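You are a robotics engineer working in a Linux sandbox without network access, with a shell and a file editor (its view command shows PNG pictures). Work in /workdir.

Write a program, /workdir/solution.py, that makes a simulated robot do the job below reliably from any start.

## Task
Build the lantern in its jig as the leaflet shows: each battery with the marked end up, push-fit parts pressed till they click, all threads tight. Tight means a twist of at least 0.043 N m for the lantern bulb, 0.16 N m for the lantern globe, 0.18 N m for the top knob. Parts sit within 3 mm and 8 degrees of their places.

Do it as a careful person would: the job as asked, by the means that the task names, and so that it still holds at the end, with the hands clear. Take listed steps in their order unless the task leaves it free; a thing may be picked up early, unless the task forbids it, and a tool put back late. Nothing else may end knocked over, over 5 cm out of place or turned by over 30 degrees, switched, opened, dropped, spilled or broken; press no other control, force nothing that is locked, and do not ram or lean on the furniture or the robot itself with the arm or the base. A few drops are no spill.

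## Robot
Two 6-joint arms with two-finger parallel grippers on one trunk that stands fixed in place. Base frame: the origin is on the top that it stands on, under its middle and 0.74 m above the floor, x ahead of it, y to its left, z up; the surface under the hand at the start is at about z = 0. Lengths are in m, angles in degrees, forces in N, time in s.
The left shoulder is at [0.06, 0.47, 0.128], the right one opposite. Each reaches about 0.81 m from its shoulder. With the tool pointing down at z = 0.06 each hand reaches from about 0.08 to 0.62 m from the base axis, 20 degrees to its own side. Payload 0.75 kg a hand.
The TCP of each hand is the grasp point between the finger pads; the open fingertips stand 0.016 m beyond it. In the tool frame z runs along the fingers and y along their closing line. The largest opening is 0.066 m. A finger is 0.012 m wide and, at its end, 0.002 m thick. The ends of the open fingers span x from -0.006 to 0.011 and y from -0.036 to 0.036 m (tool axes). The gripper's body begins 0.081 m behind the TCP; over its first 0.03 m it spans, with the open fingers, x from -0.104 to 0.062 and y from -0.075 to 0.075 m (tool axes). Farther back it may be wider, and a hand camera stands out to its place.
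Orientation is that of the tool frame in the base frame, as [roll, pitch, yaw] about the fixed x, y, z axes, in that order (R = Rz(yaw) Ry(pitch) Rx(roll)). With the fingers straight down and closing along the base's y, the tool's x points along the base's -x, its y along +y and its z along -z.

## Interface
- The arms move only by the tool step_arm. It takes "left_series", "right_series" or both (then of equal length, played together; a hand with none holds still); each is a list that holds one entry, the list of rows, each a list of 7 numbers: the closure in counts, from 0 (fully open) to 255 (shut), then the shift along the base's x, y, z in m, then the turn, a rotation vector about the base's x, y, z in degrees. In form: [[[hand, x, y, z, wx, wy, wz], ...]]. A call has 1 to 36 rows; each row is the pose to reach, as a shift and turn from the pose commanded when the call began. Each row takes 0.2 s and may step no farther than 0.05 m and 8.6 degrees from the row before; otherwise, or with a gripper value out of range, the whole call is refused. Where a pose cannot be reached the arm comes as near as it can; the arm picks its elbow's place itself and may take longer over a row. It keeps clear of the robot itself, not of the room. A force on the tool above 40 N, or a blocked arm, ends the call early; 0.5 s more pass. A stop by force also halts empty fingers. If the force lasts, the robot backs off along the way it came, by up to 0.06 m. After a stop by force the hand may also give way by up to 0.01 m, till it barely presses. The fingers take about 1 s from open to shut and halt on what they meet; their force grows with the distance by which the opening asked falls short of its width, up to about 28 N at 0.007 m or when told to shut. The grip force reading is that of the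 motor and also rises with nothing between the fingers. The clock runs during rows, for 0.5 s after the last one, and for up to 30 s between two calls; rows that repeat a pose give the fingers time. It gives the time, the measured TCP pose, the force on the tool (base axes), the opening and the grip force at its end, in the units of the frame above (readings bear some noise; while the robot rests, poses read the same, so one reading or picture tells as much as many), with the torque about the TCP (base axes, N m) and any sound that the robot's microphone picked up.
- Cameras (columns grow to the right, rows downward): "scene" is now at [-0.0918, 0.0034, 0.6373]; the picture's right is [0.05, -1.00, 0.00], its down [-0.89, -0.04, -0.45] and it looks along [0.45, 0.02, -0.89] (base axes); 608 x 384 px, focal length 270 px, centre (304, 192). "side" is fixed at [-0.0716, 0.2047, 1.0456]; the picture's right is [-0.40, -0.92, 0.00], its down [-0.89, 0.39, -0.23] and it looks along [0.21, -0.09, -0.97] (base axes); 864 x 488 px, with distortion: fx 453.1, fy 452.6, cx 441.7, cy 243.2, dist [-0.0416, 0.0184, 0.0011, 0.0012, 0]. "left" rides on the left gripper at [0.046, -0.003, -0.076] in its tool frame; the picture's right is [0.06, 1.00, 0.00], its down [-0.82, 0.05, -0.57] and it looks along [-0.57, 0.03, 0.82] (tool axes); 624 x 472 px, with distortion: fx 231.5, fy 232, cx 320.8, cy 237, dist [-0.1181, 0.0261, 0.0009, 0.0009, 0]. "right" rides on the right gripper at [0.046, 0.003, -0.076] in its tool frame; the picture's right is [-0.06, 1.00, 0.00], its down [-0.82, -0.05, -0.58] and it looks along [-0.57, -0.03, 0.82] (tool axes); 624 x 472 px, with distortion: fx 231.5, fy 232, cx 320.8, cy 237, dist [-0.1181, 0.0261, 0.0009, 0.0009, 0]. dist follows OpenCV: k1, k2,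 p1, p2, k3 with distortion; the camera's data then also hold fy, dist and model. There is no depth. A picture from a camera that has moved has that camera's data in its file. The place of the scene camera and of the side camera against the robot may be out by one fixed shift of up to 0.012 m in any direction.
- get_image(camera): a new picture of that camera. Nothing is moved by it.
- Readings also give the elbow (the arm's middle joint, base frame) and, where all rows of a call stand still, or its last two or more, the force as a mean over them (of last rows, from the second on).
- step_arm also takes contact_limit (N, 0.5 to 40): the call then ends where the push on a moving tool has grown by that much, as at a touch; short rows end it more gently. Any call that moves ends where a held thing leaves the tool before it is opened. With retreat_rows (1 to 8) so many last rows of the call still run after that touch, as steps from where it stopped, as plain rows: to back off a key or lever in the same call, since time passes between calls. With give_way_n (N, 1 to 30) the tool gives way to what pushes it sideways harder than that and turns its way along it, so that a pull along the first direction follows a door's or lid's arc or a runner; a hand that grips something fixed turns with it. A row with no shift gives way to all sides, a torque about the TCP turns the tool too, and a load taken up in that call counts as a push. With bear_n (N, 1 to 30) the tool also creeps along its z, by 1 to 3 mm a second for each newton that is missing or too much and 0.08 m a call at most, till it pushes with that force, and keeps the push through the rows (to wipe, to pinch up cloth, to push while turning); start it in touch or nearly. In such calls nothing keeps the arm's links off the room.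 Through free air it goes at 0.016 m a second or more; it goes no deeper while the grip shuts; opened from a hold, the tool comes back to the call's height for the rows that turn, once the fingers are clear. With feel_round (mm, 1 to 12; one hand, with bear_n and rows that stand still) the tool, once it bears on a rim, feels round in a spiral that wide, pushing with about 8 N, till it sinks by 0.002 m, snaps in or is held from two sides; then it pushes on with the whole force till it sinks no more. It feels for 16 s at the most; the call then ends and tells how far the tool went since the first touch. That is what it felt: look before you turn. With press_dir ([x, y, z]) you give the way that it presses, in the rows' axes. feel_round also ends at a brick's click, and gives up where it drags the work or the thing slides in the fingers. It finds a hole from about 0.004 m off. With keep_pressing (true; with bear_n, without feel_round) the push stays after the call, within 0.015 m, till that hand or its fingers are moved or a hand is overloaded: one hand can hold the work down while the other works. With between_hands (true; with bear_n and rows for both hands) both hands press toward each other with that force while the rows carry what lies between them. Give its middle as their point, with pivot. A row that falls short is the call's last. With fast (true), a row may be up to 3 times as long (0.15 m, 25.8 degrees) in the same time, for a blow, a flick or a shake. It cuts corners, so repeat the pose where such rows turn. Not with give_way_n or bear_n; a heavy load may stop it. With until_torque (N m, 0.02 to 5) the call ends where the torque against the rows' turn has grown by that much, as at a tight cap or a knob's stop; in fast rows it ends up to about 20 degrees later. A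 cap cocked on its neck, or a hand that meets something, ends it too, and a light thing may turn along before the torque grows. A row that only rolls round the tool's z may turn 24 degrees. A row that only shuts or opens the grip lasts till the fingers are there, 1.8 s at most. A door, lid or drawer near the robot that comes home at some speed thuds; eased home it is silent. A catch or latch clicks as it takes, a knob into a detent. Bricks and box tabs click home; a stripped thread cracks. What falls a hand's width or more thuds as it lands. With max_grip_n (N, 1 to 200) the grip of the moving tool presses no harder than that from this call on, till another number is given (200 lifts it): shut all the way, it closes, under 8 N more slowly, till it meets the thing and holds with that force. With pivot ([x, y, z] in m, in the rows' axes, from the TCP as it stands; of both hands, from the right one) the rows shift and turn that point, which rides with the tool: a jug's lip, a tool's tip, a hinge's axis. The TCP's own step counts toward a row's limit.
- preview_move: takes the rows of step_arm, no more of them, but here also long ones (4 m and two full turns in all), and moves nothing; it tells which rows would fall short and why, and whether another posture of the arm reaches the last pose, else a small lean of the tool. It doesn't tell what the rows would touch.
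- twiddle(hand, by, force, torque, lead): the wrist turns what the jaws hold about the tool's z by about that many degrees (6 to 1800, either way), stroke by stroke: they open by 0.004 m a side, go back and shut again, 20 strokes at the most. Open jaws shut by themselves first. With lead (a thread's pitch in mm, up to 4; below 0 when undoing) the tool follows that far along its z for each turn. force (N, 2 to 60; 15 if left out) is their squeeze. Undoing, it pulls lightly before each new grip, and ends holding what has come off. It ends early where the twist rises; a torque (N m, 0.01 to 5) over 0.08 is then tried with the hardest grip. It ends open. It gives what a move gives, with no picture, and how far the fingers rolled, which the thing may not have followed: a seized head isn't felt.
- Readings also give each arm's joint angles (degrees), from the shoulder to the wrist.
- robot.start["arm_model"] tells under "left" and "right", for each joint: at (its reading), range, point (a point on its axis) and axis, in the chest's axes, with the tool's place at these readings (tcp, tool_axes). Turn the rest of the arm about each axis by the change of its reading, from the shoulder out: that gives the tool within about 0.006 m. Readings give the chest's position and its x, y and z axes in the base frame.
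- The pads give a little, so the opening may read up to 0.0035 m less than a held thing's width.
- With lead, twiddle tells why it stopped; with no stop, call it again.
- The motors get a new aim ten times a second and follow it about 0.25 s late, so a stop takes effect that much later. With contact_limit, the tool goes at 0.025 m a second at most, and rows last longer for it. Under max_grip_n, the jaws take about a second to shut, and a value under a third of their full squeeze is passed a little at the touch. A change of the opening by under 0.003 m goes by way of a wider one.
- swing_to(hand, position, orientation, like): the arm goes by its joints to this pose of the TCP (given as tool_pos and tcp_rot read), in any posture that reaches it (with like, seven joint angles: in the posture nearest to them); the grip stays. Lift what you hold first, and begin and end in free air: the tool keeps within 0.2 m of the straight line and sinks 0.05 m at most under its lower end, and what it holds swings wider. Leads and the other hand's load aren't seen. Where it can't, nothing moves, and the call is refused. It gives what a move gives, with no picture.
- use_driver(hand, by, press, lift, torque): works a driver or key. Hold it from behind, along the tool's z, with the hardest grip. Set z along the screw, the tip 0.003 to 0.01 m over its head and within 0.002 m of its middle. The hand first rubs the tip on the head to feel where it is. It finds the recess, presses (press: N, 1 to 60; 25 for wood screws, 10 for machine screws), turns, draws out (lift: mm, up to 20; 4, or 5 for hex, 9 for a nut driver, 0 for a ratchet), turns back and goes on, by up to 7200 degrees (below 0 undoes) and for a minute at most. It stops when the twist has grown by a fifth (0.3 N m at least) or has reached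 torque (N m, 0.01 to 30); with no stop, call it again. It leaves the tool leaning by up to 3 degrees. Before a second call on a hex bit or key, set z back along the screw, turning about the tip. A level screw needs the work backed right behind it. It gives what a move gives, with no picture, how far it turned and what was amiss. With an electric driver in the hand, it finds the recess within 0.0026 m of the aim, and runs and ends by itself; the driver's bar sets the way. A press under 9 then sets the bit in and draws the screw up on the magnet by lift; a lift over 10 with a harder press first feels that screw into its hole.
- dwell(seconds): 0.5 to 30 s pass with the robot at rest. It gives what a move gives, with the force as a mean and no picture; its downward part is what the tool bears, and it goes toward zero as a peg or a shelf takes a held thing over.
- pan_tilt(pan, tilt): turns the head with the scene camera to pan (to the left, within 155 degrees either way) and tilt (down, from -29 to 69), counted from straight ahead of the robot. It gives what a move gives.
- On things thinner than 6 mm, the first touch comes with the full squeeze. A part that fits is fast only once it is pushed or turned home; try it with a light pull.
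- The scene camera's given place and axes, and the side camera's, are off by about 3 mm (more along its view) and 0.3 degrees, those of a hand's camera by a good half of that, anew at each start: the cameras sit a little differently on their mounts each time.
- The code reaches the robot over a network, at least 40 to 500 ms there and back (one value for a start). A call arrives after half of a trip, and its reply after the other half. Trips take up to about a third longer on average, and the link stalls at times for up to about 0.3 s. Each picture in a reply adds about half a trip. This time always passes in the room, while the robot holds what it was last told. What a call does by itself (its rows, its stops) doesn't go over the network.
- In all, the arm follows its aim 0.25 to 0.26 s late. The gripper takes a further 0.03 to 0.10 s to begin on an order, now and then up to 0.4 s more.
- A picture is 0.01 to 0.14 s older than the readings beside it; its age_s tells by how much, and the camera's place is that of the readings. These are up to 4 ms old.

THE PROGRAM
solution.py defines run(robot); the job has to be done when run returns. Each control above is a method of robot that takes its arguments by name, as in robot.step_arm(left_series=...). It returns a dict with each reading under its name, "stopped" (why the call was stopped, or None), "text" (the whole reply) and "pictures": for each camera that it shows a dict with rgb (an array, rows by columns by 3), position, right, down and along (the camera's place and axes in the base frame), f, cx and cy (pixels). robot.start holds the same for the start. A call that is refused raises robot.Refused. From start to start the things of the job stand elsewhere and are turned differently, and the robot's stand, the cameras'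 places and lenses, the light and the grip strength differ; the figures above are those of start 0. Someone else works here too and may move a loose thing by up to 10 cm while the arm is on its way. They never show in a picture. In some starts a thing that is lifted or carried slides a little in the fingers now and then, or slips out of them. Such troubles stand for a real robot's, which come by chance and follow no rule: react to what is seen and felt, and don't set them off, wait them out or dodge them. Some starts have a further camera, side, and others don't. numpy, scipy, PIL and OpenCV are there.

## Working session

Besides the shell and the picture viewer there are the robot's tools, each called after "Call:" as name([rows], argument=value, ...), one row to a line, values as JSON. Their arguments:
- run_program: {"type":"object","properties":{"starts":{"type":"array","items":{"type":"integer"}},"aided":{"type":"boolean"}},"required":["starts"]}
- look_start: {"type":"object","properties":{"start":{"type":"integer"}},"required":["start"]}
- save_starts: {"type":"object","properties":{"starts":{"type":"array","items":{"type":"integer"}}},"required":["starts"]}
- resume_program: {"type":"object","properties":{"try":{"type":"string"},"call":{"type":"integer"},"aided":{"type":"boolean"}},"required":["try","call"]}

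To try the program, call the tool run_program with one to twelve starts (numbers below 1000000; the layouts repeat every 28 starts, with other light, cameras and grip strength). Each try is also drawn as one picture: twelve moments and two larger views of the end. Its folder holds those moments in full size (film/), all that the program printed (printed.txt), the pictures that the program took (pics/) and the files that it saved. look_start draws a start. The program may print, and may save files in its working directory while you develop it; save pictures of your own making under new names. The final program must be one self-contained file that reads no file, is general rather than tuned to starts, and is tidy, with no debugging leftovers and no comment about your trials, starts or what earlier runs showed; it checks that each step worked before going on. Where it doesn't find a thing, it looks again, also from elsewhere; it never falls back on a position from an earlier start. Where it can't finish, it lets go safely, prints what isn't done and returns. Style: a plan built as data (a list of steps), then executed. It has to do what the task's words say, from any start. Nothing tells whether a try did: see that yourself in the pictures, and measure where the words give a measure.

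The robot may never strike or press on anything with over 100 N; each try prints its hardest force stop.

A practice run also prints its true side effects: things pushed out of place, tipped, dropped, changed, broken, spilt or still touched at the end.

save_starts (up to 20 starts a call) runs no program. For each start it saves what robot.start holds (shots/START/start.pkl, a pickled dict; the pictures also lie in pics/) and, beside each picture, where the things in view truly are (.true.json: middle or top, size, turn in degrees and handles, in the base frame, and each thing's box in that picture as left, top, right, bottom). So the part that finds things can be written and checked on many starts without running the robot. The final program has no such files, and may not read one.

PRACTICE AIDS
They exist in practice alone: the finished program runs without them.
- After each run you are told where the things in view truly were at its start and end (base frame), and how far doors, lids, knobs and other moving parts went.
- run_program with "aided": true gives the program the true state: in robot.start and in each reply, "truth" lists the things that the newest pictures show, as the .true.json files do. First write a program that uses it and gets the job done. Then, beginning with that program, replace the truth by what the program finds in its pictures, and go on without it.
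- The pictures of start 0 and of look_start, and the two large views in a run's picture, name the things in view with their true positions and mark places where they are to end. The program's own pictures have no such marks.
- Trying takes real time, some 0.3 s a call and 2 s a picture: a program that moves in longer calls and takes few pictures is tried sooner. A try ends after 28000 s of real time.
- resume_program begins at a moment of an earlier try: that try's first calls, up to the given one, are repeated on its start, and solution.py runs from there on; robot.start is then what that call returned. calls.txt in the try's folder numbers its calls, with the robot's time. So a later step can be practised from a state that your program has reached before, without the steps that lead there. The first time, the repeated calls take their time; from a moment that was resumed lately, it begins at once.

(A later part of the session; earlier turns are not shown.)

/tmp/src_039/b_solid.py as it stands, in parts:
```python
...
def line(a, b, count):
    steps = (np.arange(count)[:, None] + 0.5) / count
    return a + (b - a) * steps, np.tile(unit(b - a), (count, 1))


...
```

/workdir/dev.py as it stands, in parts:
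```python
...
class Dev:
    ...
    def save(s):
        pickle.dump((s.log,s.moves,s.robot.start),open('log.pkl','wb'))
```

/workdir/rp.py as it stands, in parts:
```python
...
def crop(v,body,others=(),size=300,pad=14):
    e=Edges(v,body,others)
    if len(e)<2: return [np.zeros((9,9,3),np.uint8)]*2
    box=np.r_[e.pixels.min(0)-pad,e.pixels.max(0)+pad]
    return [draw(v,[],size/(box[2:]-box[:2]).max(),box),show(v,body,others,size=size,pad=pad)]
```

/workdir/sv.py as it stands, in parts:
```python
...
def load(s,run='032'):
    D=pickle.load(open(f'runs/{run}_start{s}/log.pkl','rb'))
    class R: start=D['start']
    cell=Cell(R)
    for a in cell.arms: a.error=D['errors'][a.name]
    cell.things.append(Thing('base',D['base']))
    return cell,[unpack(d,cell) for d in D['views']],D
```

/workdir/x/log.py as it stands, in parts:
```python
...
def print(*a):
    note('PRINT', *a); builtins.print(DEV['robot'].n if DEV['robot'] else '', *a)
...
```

```bash
cd /workdir && cat > t45.py <<'E'
import pickle, numpy as np, cv2
D = pickle.load(open('/tmp/pol0.pkl','rb')) + pickle.load(open('/tmp/pol1.pkl','rb'))
def feat(d, minface=0.15):
    rgb = np.clip(d['rgb'],0,255); red = np.log((rgb[:,0]+20)/(rgb[:,1]+20))
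    ok = d['ok'] & (d['facing'] > minface); z = d['z']; out = []
    for lo, hi in ((48.5,57.5),(18,43),(3.9,12.9)):
        m = ok & (z>lo) & (z<hi)
        area = (d['facing'][m]*d['scale'][m]**2).sum()*2.1
        out.append((np.median(red[m]) if m.sum()>15 else np.nan, area, np.median(d['facing'][m]) if m.sum() else 0))
    return np.array(out)
F = np.array([feat(d) for d in D])
S = np.full((900,1500,3),255,np.uint8)
col = dict(held=(200,0,0), loose=(0,150,0), seat=(0,0,220))
for k,(zone,rel) in enumerate([(0,0),(1,0),(2,0),(0,1),(2,1)]):
    x0,y0 = 500*(k%3),450*(k//3)
    for v in (0,.25,.5,1): cv2.line(S,(x0+20,int(y0+380-v*280)),(x0+480,int(y0+380-v*280)),(200,200,200))
    cv2.putText(S,['plus band','middle','minus band'][zone]+' rel'*rel,(x0+30,y0+20),0,.6,(0,0,0))
    for d,f in zip(D,F):
        v = f[zone,0]/(f[1,0] if rel else 1)
        if np.isfinite(v): cv2.circle(S,(int(x0+20+f[zone,2]*460),int(y0+380-np.clip(v,-.2,1.3)*280)),2,col[d['mode']],-1)
cv2.imwrite('v/a.png',S)
for d,f in zip(D,F):
    if f[0,0]>.3 or f[2,0]<.3: print(d['run'],d['n'],d['pic'],d['mode'],d['lean'],np.round(f,2).tolist())
E
python3 t45.py | cut -c1-150 | head -70
```

```text
040_start12 64 084_left loose 0 [[-0.0, 162.19, 0.24], [0.09, 258.14, 0.2], [0.01, 56.72, 0.18]]
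040_start12 70 090_left held 0 [[-0.01, 521.87, 0.29], [0.13, 660.57, 0.23], [0.06, 117.9, 0.2]]
040_start12 88 110_left loose 0 [[-0.05, 142.16, 0.23], [0.1, 226.6, 0.2], [0.01, 49.48, 0.18]]
040_start12 97 120_left held 0 [[-0.07, 567.18, 0.31], [0.18, 748.04, 0.25], [0.06, 145.46, 0.21]]
040_start12 132 159_left loose -38 [[0.0, 481.33, 0.41], [0.41, 764.8, 0.34], [0.23, 177.86, 0.3]]
040_start12 160 190_left loose 45 [[-0.07, 785.96, 0.65], [0.46, 1354.46, 0.55], [0.15, 328.53, 0.48]]
040_start15 62 082_left loose 0 [[0.0, 153.85, 0.23], [0.11, 236.47, 0.2], [0.01, 47.31, 0.18]]
040_start15 70 091_left held 0 [[-0.02, 476.04, 0.27], [0.16, 593.01, 0.22], [0.06, 106.9, 0.19]]
040_start15 96 119_left held 0 [[-0.04, 475.56, 0.28], [0.1, 596.16, 0.23], [0.04, 107.97, 0.2]]
040_start15 99 123_left held 0 [[0.0, 475.88, 0.28], [0.31, 601.38, 0.23], [0.29, 108.42, 0.2]]
040_start15 133 160_left loose -38 [[-0.04, 489.19, 0.45], [0.52, 794.8, 0.37], [0.27, 187.88, 0.33]]
040_start15 162 192_left loose 45 [[-0.07, 679.05, 0.63], [0.57, 1188.79, 0.54], [0.22, 293.71, 0.48]]
040_start17 64 085_left loose 0 [[-0.04, 139.06, 0.21], [0.12, 190.47, 0.18], [0.03, 36.25, 0.17]]
040_start17 70 091_left held 0 [[-0.06, 547.35, 0.29], [0.18, 699.74, 0.24], [0.06, 129.13, 0.21]]
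040_start17 89 112_left loose 0 [[0.0, 108.74, 0.2], [0.11, 153.32, 0.17], [0.04, 22.18, 0.16]]
040_start17 99 124_left held 0 [[-0.0, 545.55, 0.29], [0.18, 673.34, 0.23], [0.09, 117.89, 0.2]]
040_start17 103 128_left held 0 [[0.0, 545.88, 0.29], [0.4, 678.88, 0.23], [0.29, 118.36, 0.2]]
040_start17 131 158_left held 0 [[0.8, 706.55, 0.34], [0.82, 943.06, 0.27], [0.82, 172.45, 0.23]]
040_start17 158 188_left loose 15 [[-0.05, 314.98, 0.37], [0.22, 529.65, 0.31], [0.01, 129.65, 0.27]]
040_start17 165 195_left held 15 [[-0.06, 1017.69, 0.52], [0.38, 1475.75, 0.42], [0.12, 313.31, 0.35]]
040_start17 228 264_left loose 45 [[-0.04, 776.25, 0.64], [0.53, 1328.39, 0.54], [0.18, 320.79, 0.47]]
040_start21 68 089_left loose 0 [[0.0, 186.92, 0.22], [0.12, 250.21, 0.19], [0.02, 47.03, 0.17]]
040_start21 78 100_left held 0 [[-0.02, 527.66, 0.28], [0.19, 643.01, 0.23], [0.12, 113.9, 0.2]]
040_start21 81 103_left held 0 [[-0.0, 532.8, 0.28], [0.31, 650.15, 0.23], [0.29, 115.25, 0.2]]
040_start21 108 133_left held 0 [[-0.02, 491.24, 0.26], [0.11, 589.29, 0.22], [0.05, 105.5, 0.19]]
040_start21 112 138_left held 0 [[-0.0, 493.87, 0.27], [0.36, 595.19, 0.22], [0.29, 108.07, 0.19]]
040_start21 144 173_left loose -38 [[-0.04, 531.0, 0.45], [0.34, 847.46, 0.37], [0.22, 197.26, 0.32]]
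040_start21 225 261_left loose -38 [[-0.06, 522.5, 0.43], [0.36, 826.62, 0.36], [0.27, 191.24, 0.31]]
040_start8 66 088_left loose 0 [[-0.01, 115.69, 0.2], [0.11, 167.84, 0.17], [0.04, 25.56, 0.16]]
040_start8 76 099_left held 0 [[-0.07, 519.82, 0.28], [0.17, 637.26, 0.23], [0.07, 113.39, 0.2]]
040_start8 99 125_left loose 0 [[-0.08, 101.71, 0.19], [0.08, 132.87, 0.17], [0.01, 16.59, 0.15]]
040_start8 108 134_left held 0 [[-0.08, 553.43, 0.3], [0.14, 710.86, 0.24], [0.03, 134.8, 0.21]]
040_start8 113 140_left held 0 [[-0.0, 549.14, 0.3], [0.42, 715.13, 0.24], [0.3, 136.92, 0.21]]
040_start8 142 172_left loose -38 [[-0.03, 483.25, 0.38], [0.38, 744.84, 0.31], [0.2, 169.31, 0.27]]
040_start8 190 225_left loose -38 [[0.01, 490.55, 0.42], [0.41, 779.23, 0.35], [0.24, 181.1, 0.3]]
041_start22 64 084_left loose 0 [[-0.08, 137.24, 0.21], [0.05, 191.42, 0.18], [-0.03, 37.12, 0.17]]
041_start22 72 093_left held 0 [[-0.07, 551.67, 0.28], [0.11, 665.36, 0.23], [-0.01, 116.9, 0.2]]
041_start22 91 114_left loose 0 [[0.01, 117.14, 0.2], [0.06, 170.47, 0.18], [-0.02, 27.79, 0.16]]
041_start22 98 122_left held 0 [[-0.03, 525.0, 0.27], [0.12, 631.83, 0.22], [0.05, 112.51, 0.19]]
041_start22 103 127_left held 0 [[0.02, 525.92, 0.27], [0.33, 636.48, 0.22], [0.3, 112.98, 0.19]]
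041_start22 133 160_left loose -38 [[-0.03, 387.76, 0.28], [0.36, 535.39, 0.23], [0.08, 108.64, 0.2]]
041_start22 161 191_right loose 45 [[-0.09, 910.41, 0.7], [0.47, 1605.53, 0.6], [0.22, 392.57, 0.53]]
041_start24 64 083_left loose 0 [[0.01, 131.5, 0.21], [0.13, 181.89, 0.18], [0.02, 34.91, 0.17]]
041_start24 71 090_left held 0 [[-0.02, 493.69, 0.27], [0.17, 606.69, 0.22], [0.08, 109.01, 0.19]]
041_start24 94 116_left held 0 [[-0.07, 461.19, 0.26], [0.11, 562.14, 0.21], [0.08, 102.08, 0.18]]
041_start24 98 121_left held 0 [[0.0, 466.67, 0.26], [0.33, 566.85, 0.22], [0.29, 102.51, 0.19]]
041_start24 132 157_left held 0 [[0.36, 548.67, 0.29], [0.58, 681.47, 0.23], [0.63, 118.69, 0.2]]
041_start24 137 163_left held 0 [[0.68, 536.7, 0.28], [0.66, 651.19, 0.23], [0.67, 114.96, 0.2]]
041_start24 171 199_left loose 0 [[-0.08, 369.17, 0.37], [0.16, 598.9, 0.31], [0.01, 142.23, 0.27]]
041_start24 173 201_left loose 15 [[-0.07, 287.6, 0.33], [0.14, 479.67, 0.28], [-0.0, 116.81, 0.25]]
041_start24 182 211_left held 15 [[-0.08, 961.3, 0.5], [0.27, 1383.08, 0.4], [0.1, 292.87, 0.34]]
041_start24 187 216_left held 15 [[-0.04, 958.26, 0.5], [0.46, 1381.03, 0.4], [0.29, 292.81, 0.34]]
041_start24 214 245_left held 15 [[0.59, 1076.05, 0.51], [0.74, 1520.58, 0.41], [0.65, 316.4, 0.34]]
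041_start24 222 253_left held 15 [[0.7, 1122.96, 0.52], [0.79, 1576.02, 0.41], [0.74, 325.72, 0.34]]
041_start24 229 261_left held 15 [[0.73, 1062.62, 0.51], [0.78, 1508.65, 0.41], [0.85, 315.1, 0.34]]
041_start24 240 272_left held 15 [[0.67, 1021.53, 0.49], [0.77, 1437.86, 0.39], [0.63, 224.89, 0.3]]
041_start24 437 482_left loose 0 [[-0.05, 139.53, 0.21], [0.14, 192.8, 0.18], [0.04, 30.48, 0.16]]
041_start24 447 493_left held 0 [[-0.05, 480.89, 0.26], [0.23, 583.36, 0.22], [0.11, 106.37, 0.19]]
041_start24 449 495_left held 0 [[-0.06, 482.77, 0.26], [0.16, 585.1, 0.22], [0.05, 106.6, 0.19]]
041_start24 474 521_left loose -38 [[-0.01, 488.95, 0.39], [0.39, 760.96, 0.33], [0.27, 174.18, 0.28]]
041_start24 509 557_left seat -38 [[nan, 0.0, 0.0], [nan, 0.0, 0.0], [0.28, 4.91, 0.15]]
041_start24 511 559_left seat -38 [[nan, 0.0, 0.0], [0.61, 6.58, 0.15], [0.15, 12.33, 0.16]]
041_start26 64 082_left loose 0 [[0.0, 138.56, 0.21], [0.07, 193.09, 0.19], [0.02, 38.53, 0.17]]
041_start26 73 092_left held 0 [[-0.02, 510.01, 0.28], [0.1, 639.19, 0.23], [0.05, 113.28, 0.2]]
041_start26 90 111_left loose 0 [[-0.02, 114.65, 0.2], [0.1, 165.34, 0.18], [0.01, 26.63, 0.16]]
041_start26 98 119_left held 0 [[-0.05, 529.04, 0.29], [0.19, 672.05, 0.23], [0.08, 121.37, 0.2]]
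041_start26 155 183_left loose 45 [[-0.04, 770.71, 0.64], [0.58, 1329.48, 0.55], [0.25, 323.01, 0.48]]
041_start3 60 078_left loose 0 [[0.01, 179.0, 0.23], [0.13, 258.77, 0.2], [0.05, 47.83, 0.18]]
041_start3 67 085_left held 0 [[0.01, 590.27, 0.29], [0.21, 730.06, 0.24], [0.1, 126.73, 0.2]]
041_start3 82 102_left loose 0 [[-0.01, 109.51, 0.2], [0.12, 157.33, 0.17], [0.02, 23.46, 0.16]]Exception ignored on flushing sys.stdout:
BrokenPipeError: [Errno 32] Broken pipe
```

View /workdir/v/a.png

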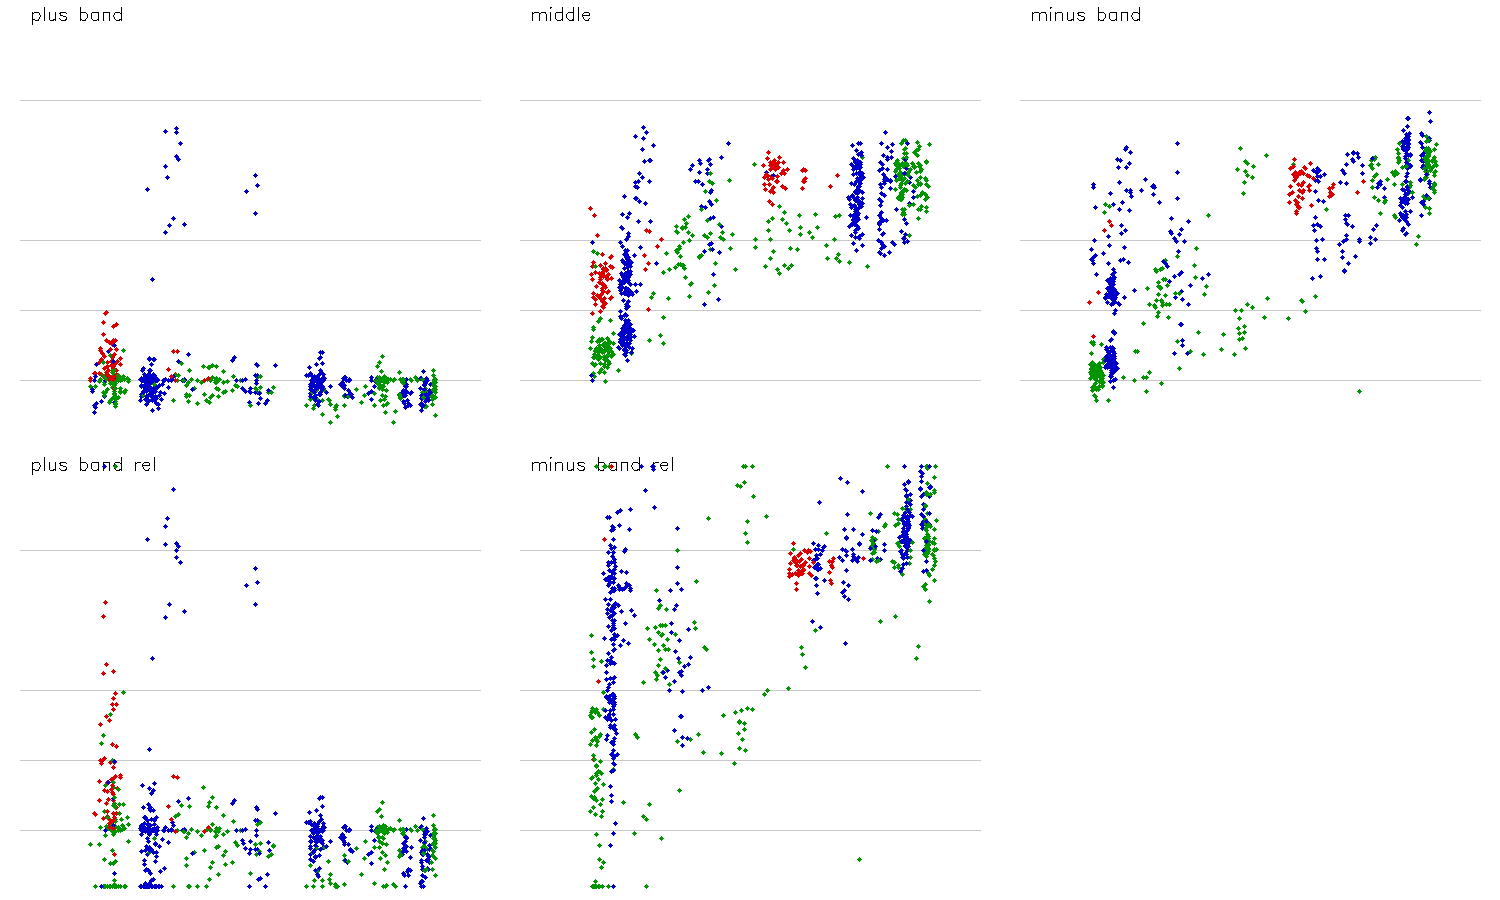

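```bash
cd /workdir && cat > t46.py <<'E'
import pickle, numpy as np, cv2
from collections import Counter
D = pickle.load(open('/tmp/pol0.pkl','rb')) + pickle.load(open('/tmp/pol1.pkl','rb'))
def feat(d):
    rgb = np.clip(d['rgb'],0,255); red = np.log((rgb[:,0]+20)/(rgb[:,1]+20))
    ok = d['ok'] & (d['facing'] > .2); z = d['z']; out = []
    for zz in (z, 61.4-z):
        a = ok & (zz>48.5)&(zz<57.5); b = ok & (zz>34)&(zz<43)
        if min(a.sum(),b.sum())<20: out.append((0,np.nan,np.nan,0)); continue
        out.append(((d['facing'][a]*d['scale'][a]**2).sum()*2.1, np.median(red[a]), np.median(red[b]), np.median(d['facing'][a])))
    k = int(out[1][0]>out[0][0])
    return (k,)+out[k]
F = np.array([feat(d) for d in D])
S = np.full((760,1500,3),255,np.uint8)
col = dict(held=(200,0,0), loose=(0,150,0), seat=(0,0,220))
for k in (0,1):
    x0=750*k+100; cv2.putText(S,['white end near','red end near'][k]+' (x beside, y end)',(x0+30,20),0,.6,(0,0,0))
    P=lambda x,y:(int(x0+x*600),int(620-y*600))
    cv2.line(S,P(0,0),P(1,0),(200,200,200)); cv2.line(S,P(0,0),P(0,1),(200,200,200)); cv2.line(S,P(0,0),P(1,1),(200,200,200)); cv2.line(S,P(0,0),P(1,.5),(200,200,200))
    for d,f in zip(D,F):
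        if f[0]==k and f[1]>0: cv2.circle(S,P(f[3],f[2]),2,col[d['mode']],-1)
cv2.imwrite('v/a.png',S)
C=Counter()
for d,f in zip(D,F):
    k,area,e,b,fc=f
    white = area>0 and b-e>0.08 and e<0.4*b
    red = area>0 and b>0.1 and e>0.75*b
    v = 0 if white==red else 1 if white==(k==0) else -1
    C[d['mode'],int(k),v]+=1
    if v<0 or (v==0 and d['mode']=='held'): print(d['run'],d['pic'],d['mode'],d['lean'],v,np.round(f,2))
print(sorted(C.items()))
E
python3 t46.py | cut -c1-400
```

```text
040_start12 149_left held -38 0 [ 0.  0. nan nan  0.]
040_start12 152_left held -38 0 [ 0.  0. nan nan  0.]
040_start12 221_left held -38 0 [ 0.  0. nan nan  0.]
040_start12 224_left held -38 0 [ 0.  0. nan nan  0.]
040_start15 152_left held -38 0 [ 0.  0. nan nan  0.]
040_start15 154_left held -38 0 [ 0.  0. nan nan  0.]
040_start17 158_left held 0 -1 [0.0000e+00 7.0655e+02 8.0000e-01 8.3000e-01 3.4000e-01]
040_start17 227_left held -38 0 [ 0.  0. nan nan  0.]
040_start17 229_left held -38 0 [ 0.  0. nan nan  0.]
040_start21 163_left held -38 0 [ 0.  0. nan nan  0.]
040_start21 166_left held -38 0 [ 0.  0. nan nan  0.]
040_start21 253_left held -38 0 [ 0.  0. nan nan  0.]
040_start21 255_left held -38 0 [ 0.  0. nan nan  0.]
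040_start8 162_left held -38 0 [ 0.  0. nan nan  0.]
040_start8 165_left held -38 0 [ 0.  0. nan nan  0.]
040_start8 215_left held -38 0 [ 0.  0. nan nan  0.]
040_start8 217_left held -38 0 [ 0.  0. nan nan  0.]
041_start22 149_left held -38 0 [ 0.  0. nan nan  0.]
041_start22 153_left held -38 0 [ 0.  0. nan nan  0.]
041_start22 171_left held -38 0 [ 0.  0. nan nan  0.]
041_start22 177_left held -38 0 [ 0.  0. nan nan  0.]
041_start24 157_left held 0 -1 [0.0000e+00 4.9716e+02 4.5000e-01 2.9000e-01 3.0000e-01]
041_start24 163_left held 0 -1 [0.0000e+00 4.8685e+02 7.3000e-01 4.5000e-01 2.9000e-01]
041_start24 245_left held 15 -1 [0.00000e+00 1.07605e+03 5.90000e-01 7.70000e-01 5.10000e-01]
041_start24 253_left held 15 -1 [0.00000e+00 1.12296e+03 7.00000e-01 8.00000e-01 5.20000e-01]
041_start24 261_left held 15 -1 [0.00000e+00 1.06262e+03 7.30000e-01 8.00000e-01 5.10000e-01]
041_start24 272_left held 15 -1 [0.00000e+00 1.02153e+03 6.70000e-01 8.00000e-01 4.90000e-01]
041_start24 326_left held -45 0 [ 0.  0. nan nan  0.]
041_start24 335_left held -45 0 [ 0.  0. nan nan  0.]
041_start24 354_left held -15 0 [ 0.  0. nan nan  0.]
041_start24 361_left held -15 0 [ 0.  0. nan nan  0.]
041_start24 414_left held -38 0 [ 0.  0. nan nan  0.]
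041_start24 418_left held -38 0 [ 0.  0. nan nan  0.]
041_start24 512_left held -38 0 [ 0.  0. nan nan  0.]
041_start24 514_left held -38 0 [ 0.  0. nan nan  0.]
041_start24 539_left held -38 0 [ 0.  0. nan nan  0.]
041_start24 543_left held -38 0 [ 0.  0. nan nan  0.]
041_start26 146_left held -45 0 [ 0.  0. nan nan  0.]
041_start26 149_left held -45 0 [ 0.  0. nan nan  0.]
041_start3 210_right held -38 0 [ 0.  0. nan nan  0.]
041_start3 213_right held -38 0 [ 0.  0. nan nan  0.]
041_start3 234_left held -45 0 [ 0.  0. nan nan  0.]
041_start3 238_left held -45 0 [ 0.  0. nan nan  0.]
045_start35 156_left held -38 0 [ 0.  0. nan nan  0.]
045_start35 158_left held -38 0 [ 0.  0. nan nan  0.]
045_start37 155_left held -45 0 [ 0.  0. nan nan  0.]
045_start37 158_left held -45 0 [ 0.  0. nan nan  0.]
045_start39 087_left loose 0 -1 [ 1.   13.86 -0.08  0.    0.21]
045_start39 089_left loose 0 -1 [ 1.   54.8   0.1   0.3   0.37]
045_start39 096_left loose 0 -1 [ 1.000e+00  5.001e+01 -4.000e-02  1.600e-01  7.400e-01]
045_start39 170_left held -45 0 [ 0.  0. nan nan  0.]
045_start39 172_left held -45 0 [ 0.  0. nan nan  0.]
045_start39 189_left held -38 0 [ 0.  0. nan nan  0.]
045_start39 193_left held -38 0 [ 0.  0. nan nan  0.]
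047_start47 215_left held -38 0 [ 0.  0. nan nan  0.]
047_start47 217_left held -38 0 [ 0.  0. nan nan  0.]
040_start14 182_left held -38 0 [ 0.  0. nan nan  0.]
040_start14 185_left held -38 0 [ 0.  0. nan nan  0.]
040_start14 230_left held -38 0 [ 0.  0. nan nan  0.]
040_start14 232_left held -38 0 [ 0.  0. nan nan  0.]
040_start14 252_left held -38 0 [ 0.  0. nan nan  0.]
040_start14 256_left held -38 0 [ 0.  0. nan nan  0.]
040_start14 261_left held -38 0 [ 0.  0. nan nan  0.]
040_start16 193_left held 0 -1 [0.0000e+00 6.4846e+02 6.1000e-01 7.9000e-01 3.3000e-01]
040_start16 202_left held 0 0 [0.0000e+00 7.4672e+02 5.6000e-01 7.9000e-01 3.6000e-01]
040_start16 214_left held 0 -1 [0.0000e+00 6.1337e+02 6.0000e-01 7.9000e-01 3.3000e-01]
040_start16 225_left held 0 -1 [0.0000e+00 6.2027e+02 7.3000e-01 7.1000e-01 3.3000e-01]
040_start16 230_left held 0 -1 [0.0000e+00 6.5229e+02 5.8000e-01 5.7000e-01 3.3000e-01]
040_start16 383_left held -38 0 [ 0.  0. nan nan  0.]
040_start16 385_left held -38 0 [ 0.  0. nan nan  0.]
040_start20 148_left held -38 0 [ 0.  0. nan nan  0.]
040_start20 151_left held -38 0 [ 0.  0. nan nan  0.]
040_start20 199_left held -38 0 [ 0.  0. nan nan  0.]
040_start20 201_left held -38 0 [ 0.  0. nan nan  0.]
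040_start4 158_left held 0 -1 [0.0000e+00 6.8005e+02 8.4000e-01 9.1000e-01 3.5000e-01]
040_start4 195_left held 0 -1 [0.0000e+00 5.8955e+02 9.0000e-01 9.1000e-01 3.3000e-01]
040_start4 211_left held 0 -1 [0.000e+00 5.623e+02 7.900e-01 7.500e-01 3.300e-01]
040_start4 257_left held -38 0 [ 0.  0. nan nan  0.]
040_start4 259_left held -38 0 [ 0.  0. nan nan  0.]
040_start4 320_left held -38 0 [ 0.  0. nan nan  0.]
040_start4 323_left held -38 0 [ 0.  0. nan nan  0.]
041_start1 152_left held -45 0 [ 0.  0. nan nan  0.]
041_start1 155_left held -45 0 [ 0.  0. nan nan  0.]
041_start1 194_left held -45 0 [ 0.  0. nan nan  0.]
041_start1 197_left held -45 0 [ 0.  0. nan nan  0.]
041_start1 223_left held -45 0 [ 0.  0. nan nan  0.]
041_start1 226_left held -45 0 [ 0.  0. nan nan  0.]
041_start1 269_left held -45 0 [ 0.  0. nan nan  0.]
041_start1 274_left held -45 0 [ 0.  0. nan nan  0.]
041_start23 157_left held -38 0 [ 0.  0. nan nan  0.]
041_start23 161_left held -38 0 [ 0.  0. nan nan  0.]
041_start23 206_left held -45 0 [ 0.  0. nan nan  0.]
041_start23 209_left held -45 0 [ 0.  0. nan nan  0.]
041_start23 213_left held -45 0 [ 0.  0. nan nan  0.]
041_start23 230_left held -38 0 [ 0.  0. nan nan  0.]
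041_start23 232_left held -38 0 [ 0.  0. nan nan  0.]
041_start23 250_left held -45 0 [ 0.  0. nan nan  0.]
041_start23 253_left held -45 0 [ 0.  0. nan nan  0.]
041_start25 168_left held 0 -1 [0.0000e+00 7.1483e+02 7.9000e-01 8.2000e-01 3.4000e-01]
041_start25 269_left held -38 0 [ 0.  0. nan nan  0.]
041_start25 271_left held -38 0 [ 0.  0. nan nan  0.]
041_start25 298_left held -45 0 [ 0.  0. nan nan  0.]
041_start25 305_left held -45 0 [ 0.  0. nan nan  0.]
041_start27 205_left held -38 0 [ 0.  0. nan nan  0.]
041_start27 208_left held -38 0 [ 0.  0. nan nan  0.]
041_start27 288_left held -38 0 [ 0.  0. nan nan  0.]
041_start27 291_left held -38 0 [ 0.  0. nan nan  0.]
041_start4 151_left held 0 -1 [0.000e+00 6.615e+02 8.800e-01 9.000e-01 3.400e-01]
041_start4 158_left held 0 -1 [0.0000e+00 6.6882e+02 9.0000e-01 9.3000e-01 3.4000e-01]
041_start4 241_left held -38 0 [ 0.  0. nan nan  0.]
041_start4 243_left held -38 0 [ 0.  0. nan nan  0.]
041_start4 286_left held -38 0 [ 0.  0. nan nan  0.]
041_start4 288_left held -38 0 [ 0.  0. nan nan  0.]
041_start4 307_left held -38 0 [ 0.  0. nan nan  0.]
041_start4 310_left held -38 0 [ 0.  0. nan nan  0.]
045_start34 235_left held -45 0 [ 0.  0. nan nan  0.]
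045_start34 238_left held -45 0 [ 0.  0. nan nan  0.]
045_start36 163_left held -38 0 [ 0.  0. nan nan  0.]
045_start36 165_left held -38 0 [ 0.  0. nan nan  0.]
045_start38 158_left held -45 0 [ 0.  0. nan nan  0.]
045_start38 160_left held -45 0 [ 0.  0. nan nan  0.]
045_start38 222_left held -45 0 [ 0.  0. nan nan  0.]
045_start38 224_left held -45 0 [ 0.  0. nan nan  0.]
045_start41 262_left held -38 0 [ 0.  0. nan nan  0.]
045_start41 264_left held -38 0 [ 0.  0. nan nan  0.]
047_start44 156_left held -38 0 [ 0.  0. nan nan  0.]
047_start44 159_left held -38 0 [ 0.  0. nan nan  0.]
047_start44 204_left held -38 0 [ 0.  0. nan nan  0.]
047_start44 206_left held -38 0 [ 0.  0. nan nan  0.]
047_start46 200_right held -38 0 [ 0.  0. nan nan  0.]
047_start46 203_right held -38 0 [ 0.  0. nan nan  0.]
047_start49 200_left held -38 0 [ 0.  0. nan nan  0.]
047_start49 202_left held -38 0 [ 0.  0. nan nan  0.]
047_start69 233_left held -38 0 [ 0.  0. nan nan  0.]
047_start69 237_left held -38 0 [ 0.  0. nan nan  0.]
[(('held', 0, -1), 17), (('held', 0, 0), 115), (('held', 0, 1), 274), (('held', 1, 1), 129), (('loose', 0, 0), 83), (('loose', 0, 1), 170), (('loose', 1, -1), 3), (('loose', 1, 0), 3), (('loose', 1, 1), 88), (('seat', 0, 0), 77), (('seat', 0, 1), 18), (('seat', 1, 1), 55)]
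```

View /workdir/v/a.png

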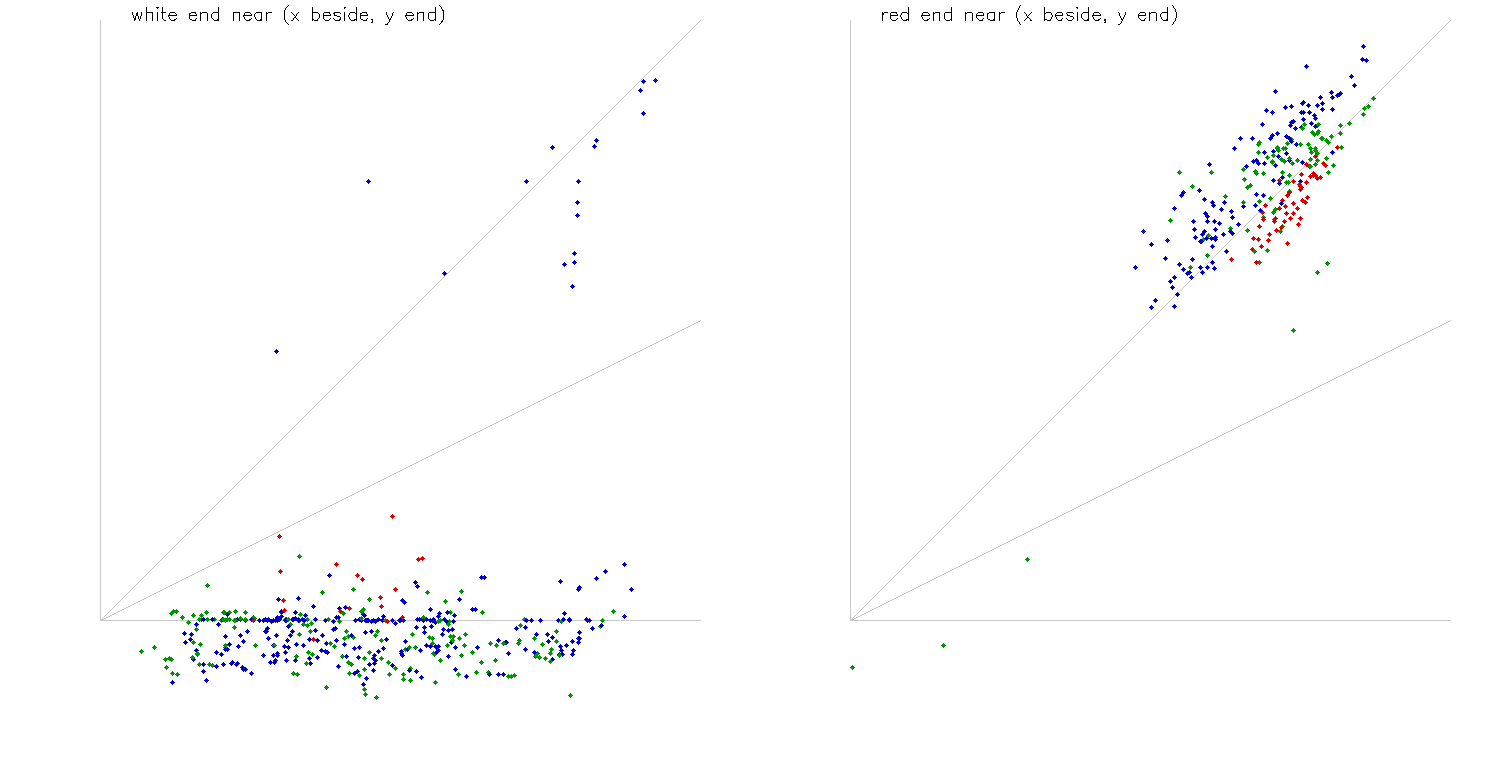

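```bash
cd /workdir && python3 - <<'E'
from PIL import Image, ImageDraw
L=['040_start17/158','040_start4/158','041_start25/168','041_start24/157','041_start24/245','040_start16/193','045_start39/087','045_start39/089','045_start39/096','045_start39/099']
import glob
S=Image.new('RGB',(320*5,300*2))
for i,n in enumerate(L):
    r,p=n.split('/'); f=glob.glob(f'runs/{r}/pics/{p}_left.png')
    if not f: continue
    im=Image.open(f[0]).convert('RGB').crop((160,0,480,300)); ImageDraw.Draw(im).text((3,3),n,fill='blue'); S.paste(im,(320*(i%5),300*(i//5)))
S.save('v/a.png')
E
grep -n "" runs/045_start39/log.txt | sed -n '/== STEP 0/,/== STEP 1/p' | cut -c1-190 | head -40
```

```text
46:  56 == STEP 0 battery clock 132 real 433 cpu 74
47:  56 LEG battery left hold 0 lean 0 cost 1.5 [169. 258.  -0.] t0 y-67 -> SEAT cpu 4
48:  58  sighted battery True [ 1.  -1.2  0. ][-0.1 -0.  -0. ] a0.86/112
49:  58  displaced ['battery'] [212. 336.  -0.] t1 y1[ 0.4 -0.2 -0.4][0.1 0.5 0. ] a0.27/114 [170. 257.  -0.] t0 y-67[ 0.  -0.2  0. ][-0.1  0.1 -0. ] a0.86/112
50:  58 FIND ['battery'] [211.7 335.8  27. ]
51:  61 look_at [202. 389.   0.] left
52:  63 look_at [229. 275.   0.] left
53:  63 best battery None 0.00 cpu 4
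54:  65 look_at [271. 524.   0.] left
55:  67 look_at [295. 299.   0.] left
56:  69 look_at [136. 344.   0.] left
57:  69 best battery None 0.00 cpu 5
58:  71 look_at [211. 335.   0.] left
59:  73 look_at [190. 140.   0.] left
60:  75 look_at [400. 530.   0.] left
61:  75 best battery [211. 335.   0.] t0 y0 0.62 cpu 6
62:  75 LEG battery left hold 0 lean 0 cost 1.5 [170. 257.  -0.] t0 y-67 -> SEAT cpu 1
63:  77  sighted battery True [-0.1 -0.5 -0.3][ 0.1  0.  -0. ] a0.98/112
64:  84  hold [-0.7  0.8  0.6] [-0.1  0.2 -0. ]  a0.88/98 w 31.4
65:  87  hold [-0.4  0.8  0.5] [-0.   1.2 -0. ]  a0.87/98 w 31.4
66:  87  base [ 0.3 -0.1  0. ][0. 0. 0.] a0.94/89 seen [ 0.4 -0.1  0.2]
67:  91  aligned [ 0.4 -0.2 37.6] F [ 0.7 -1.7 -5.2]
68:  96  lower True [ 0.3  0.2 -0.2] lags -1.0:3N -0.2:3N 0.6:2N 1.6:0N 2.2:7N 
69:  99  base [-0.2  0.2  0. ][-0.  -0.   0.2] a0.93/198 seen [ 0.1 -0.1  0.6]
70:  99  confirm True [ 0.6  0.7 -1.7][1.8 0.8 0. ] a0.96/87 [ 0.6  0.7 -9.6][ 1.7  0.8 -0. ] a0.96/87 [ 0.7 -0.1 -6.5][ 0.6  0.3 -0. ] a0.46/91 [ -2.5   2.2 -10.7][ 3.   3.7 -0. ] a0.29/91
71:  99 == STEP 1 battery clock 250 real 634 cpu 106
```

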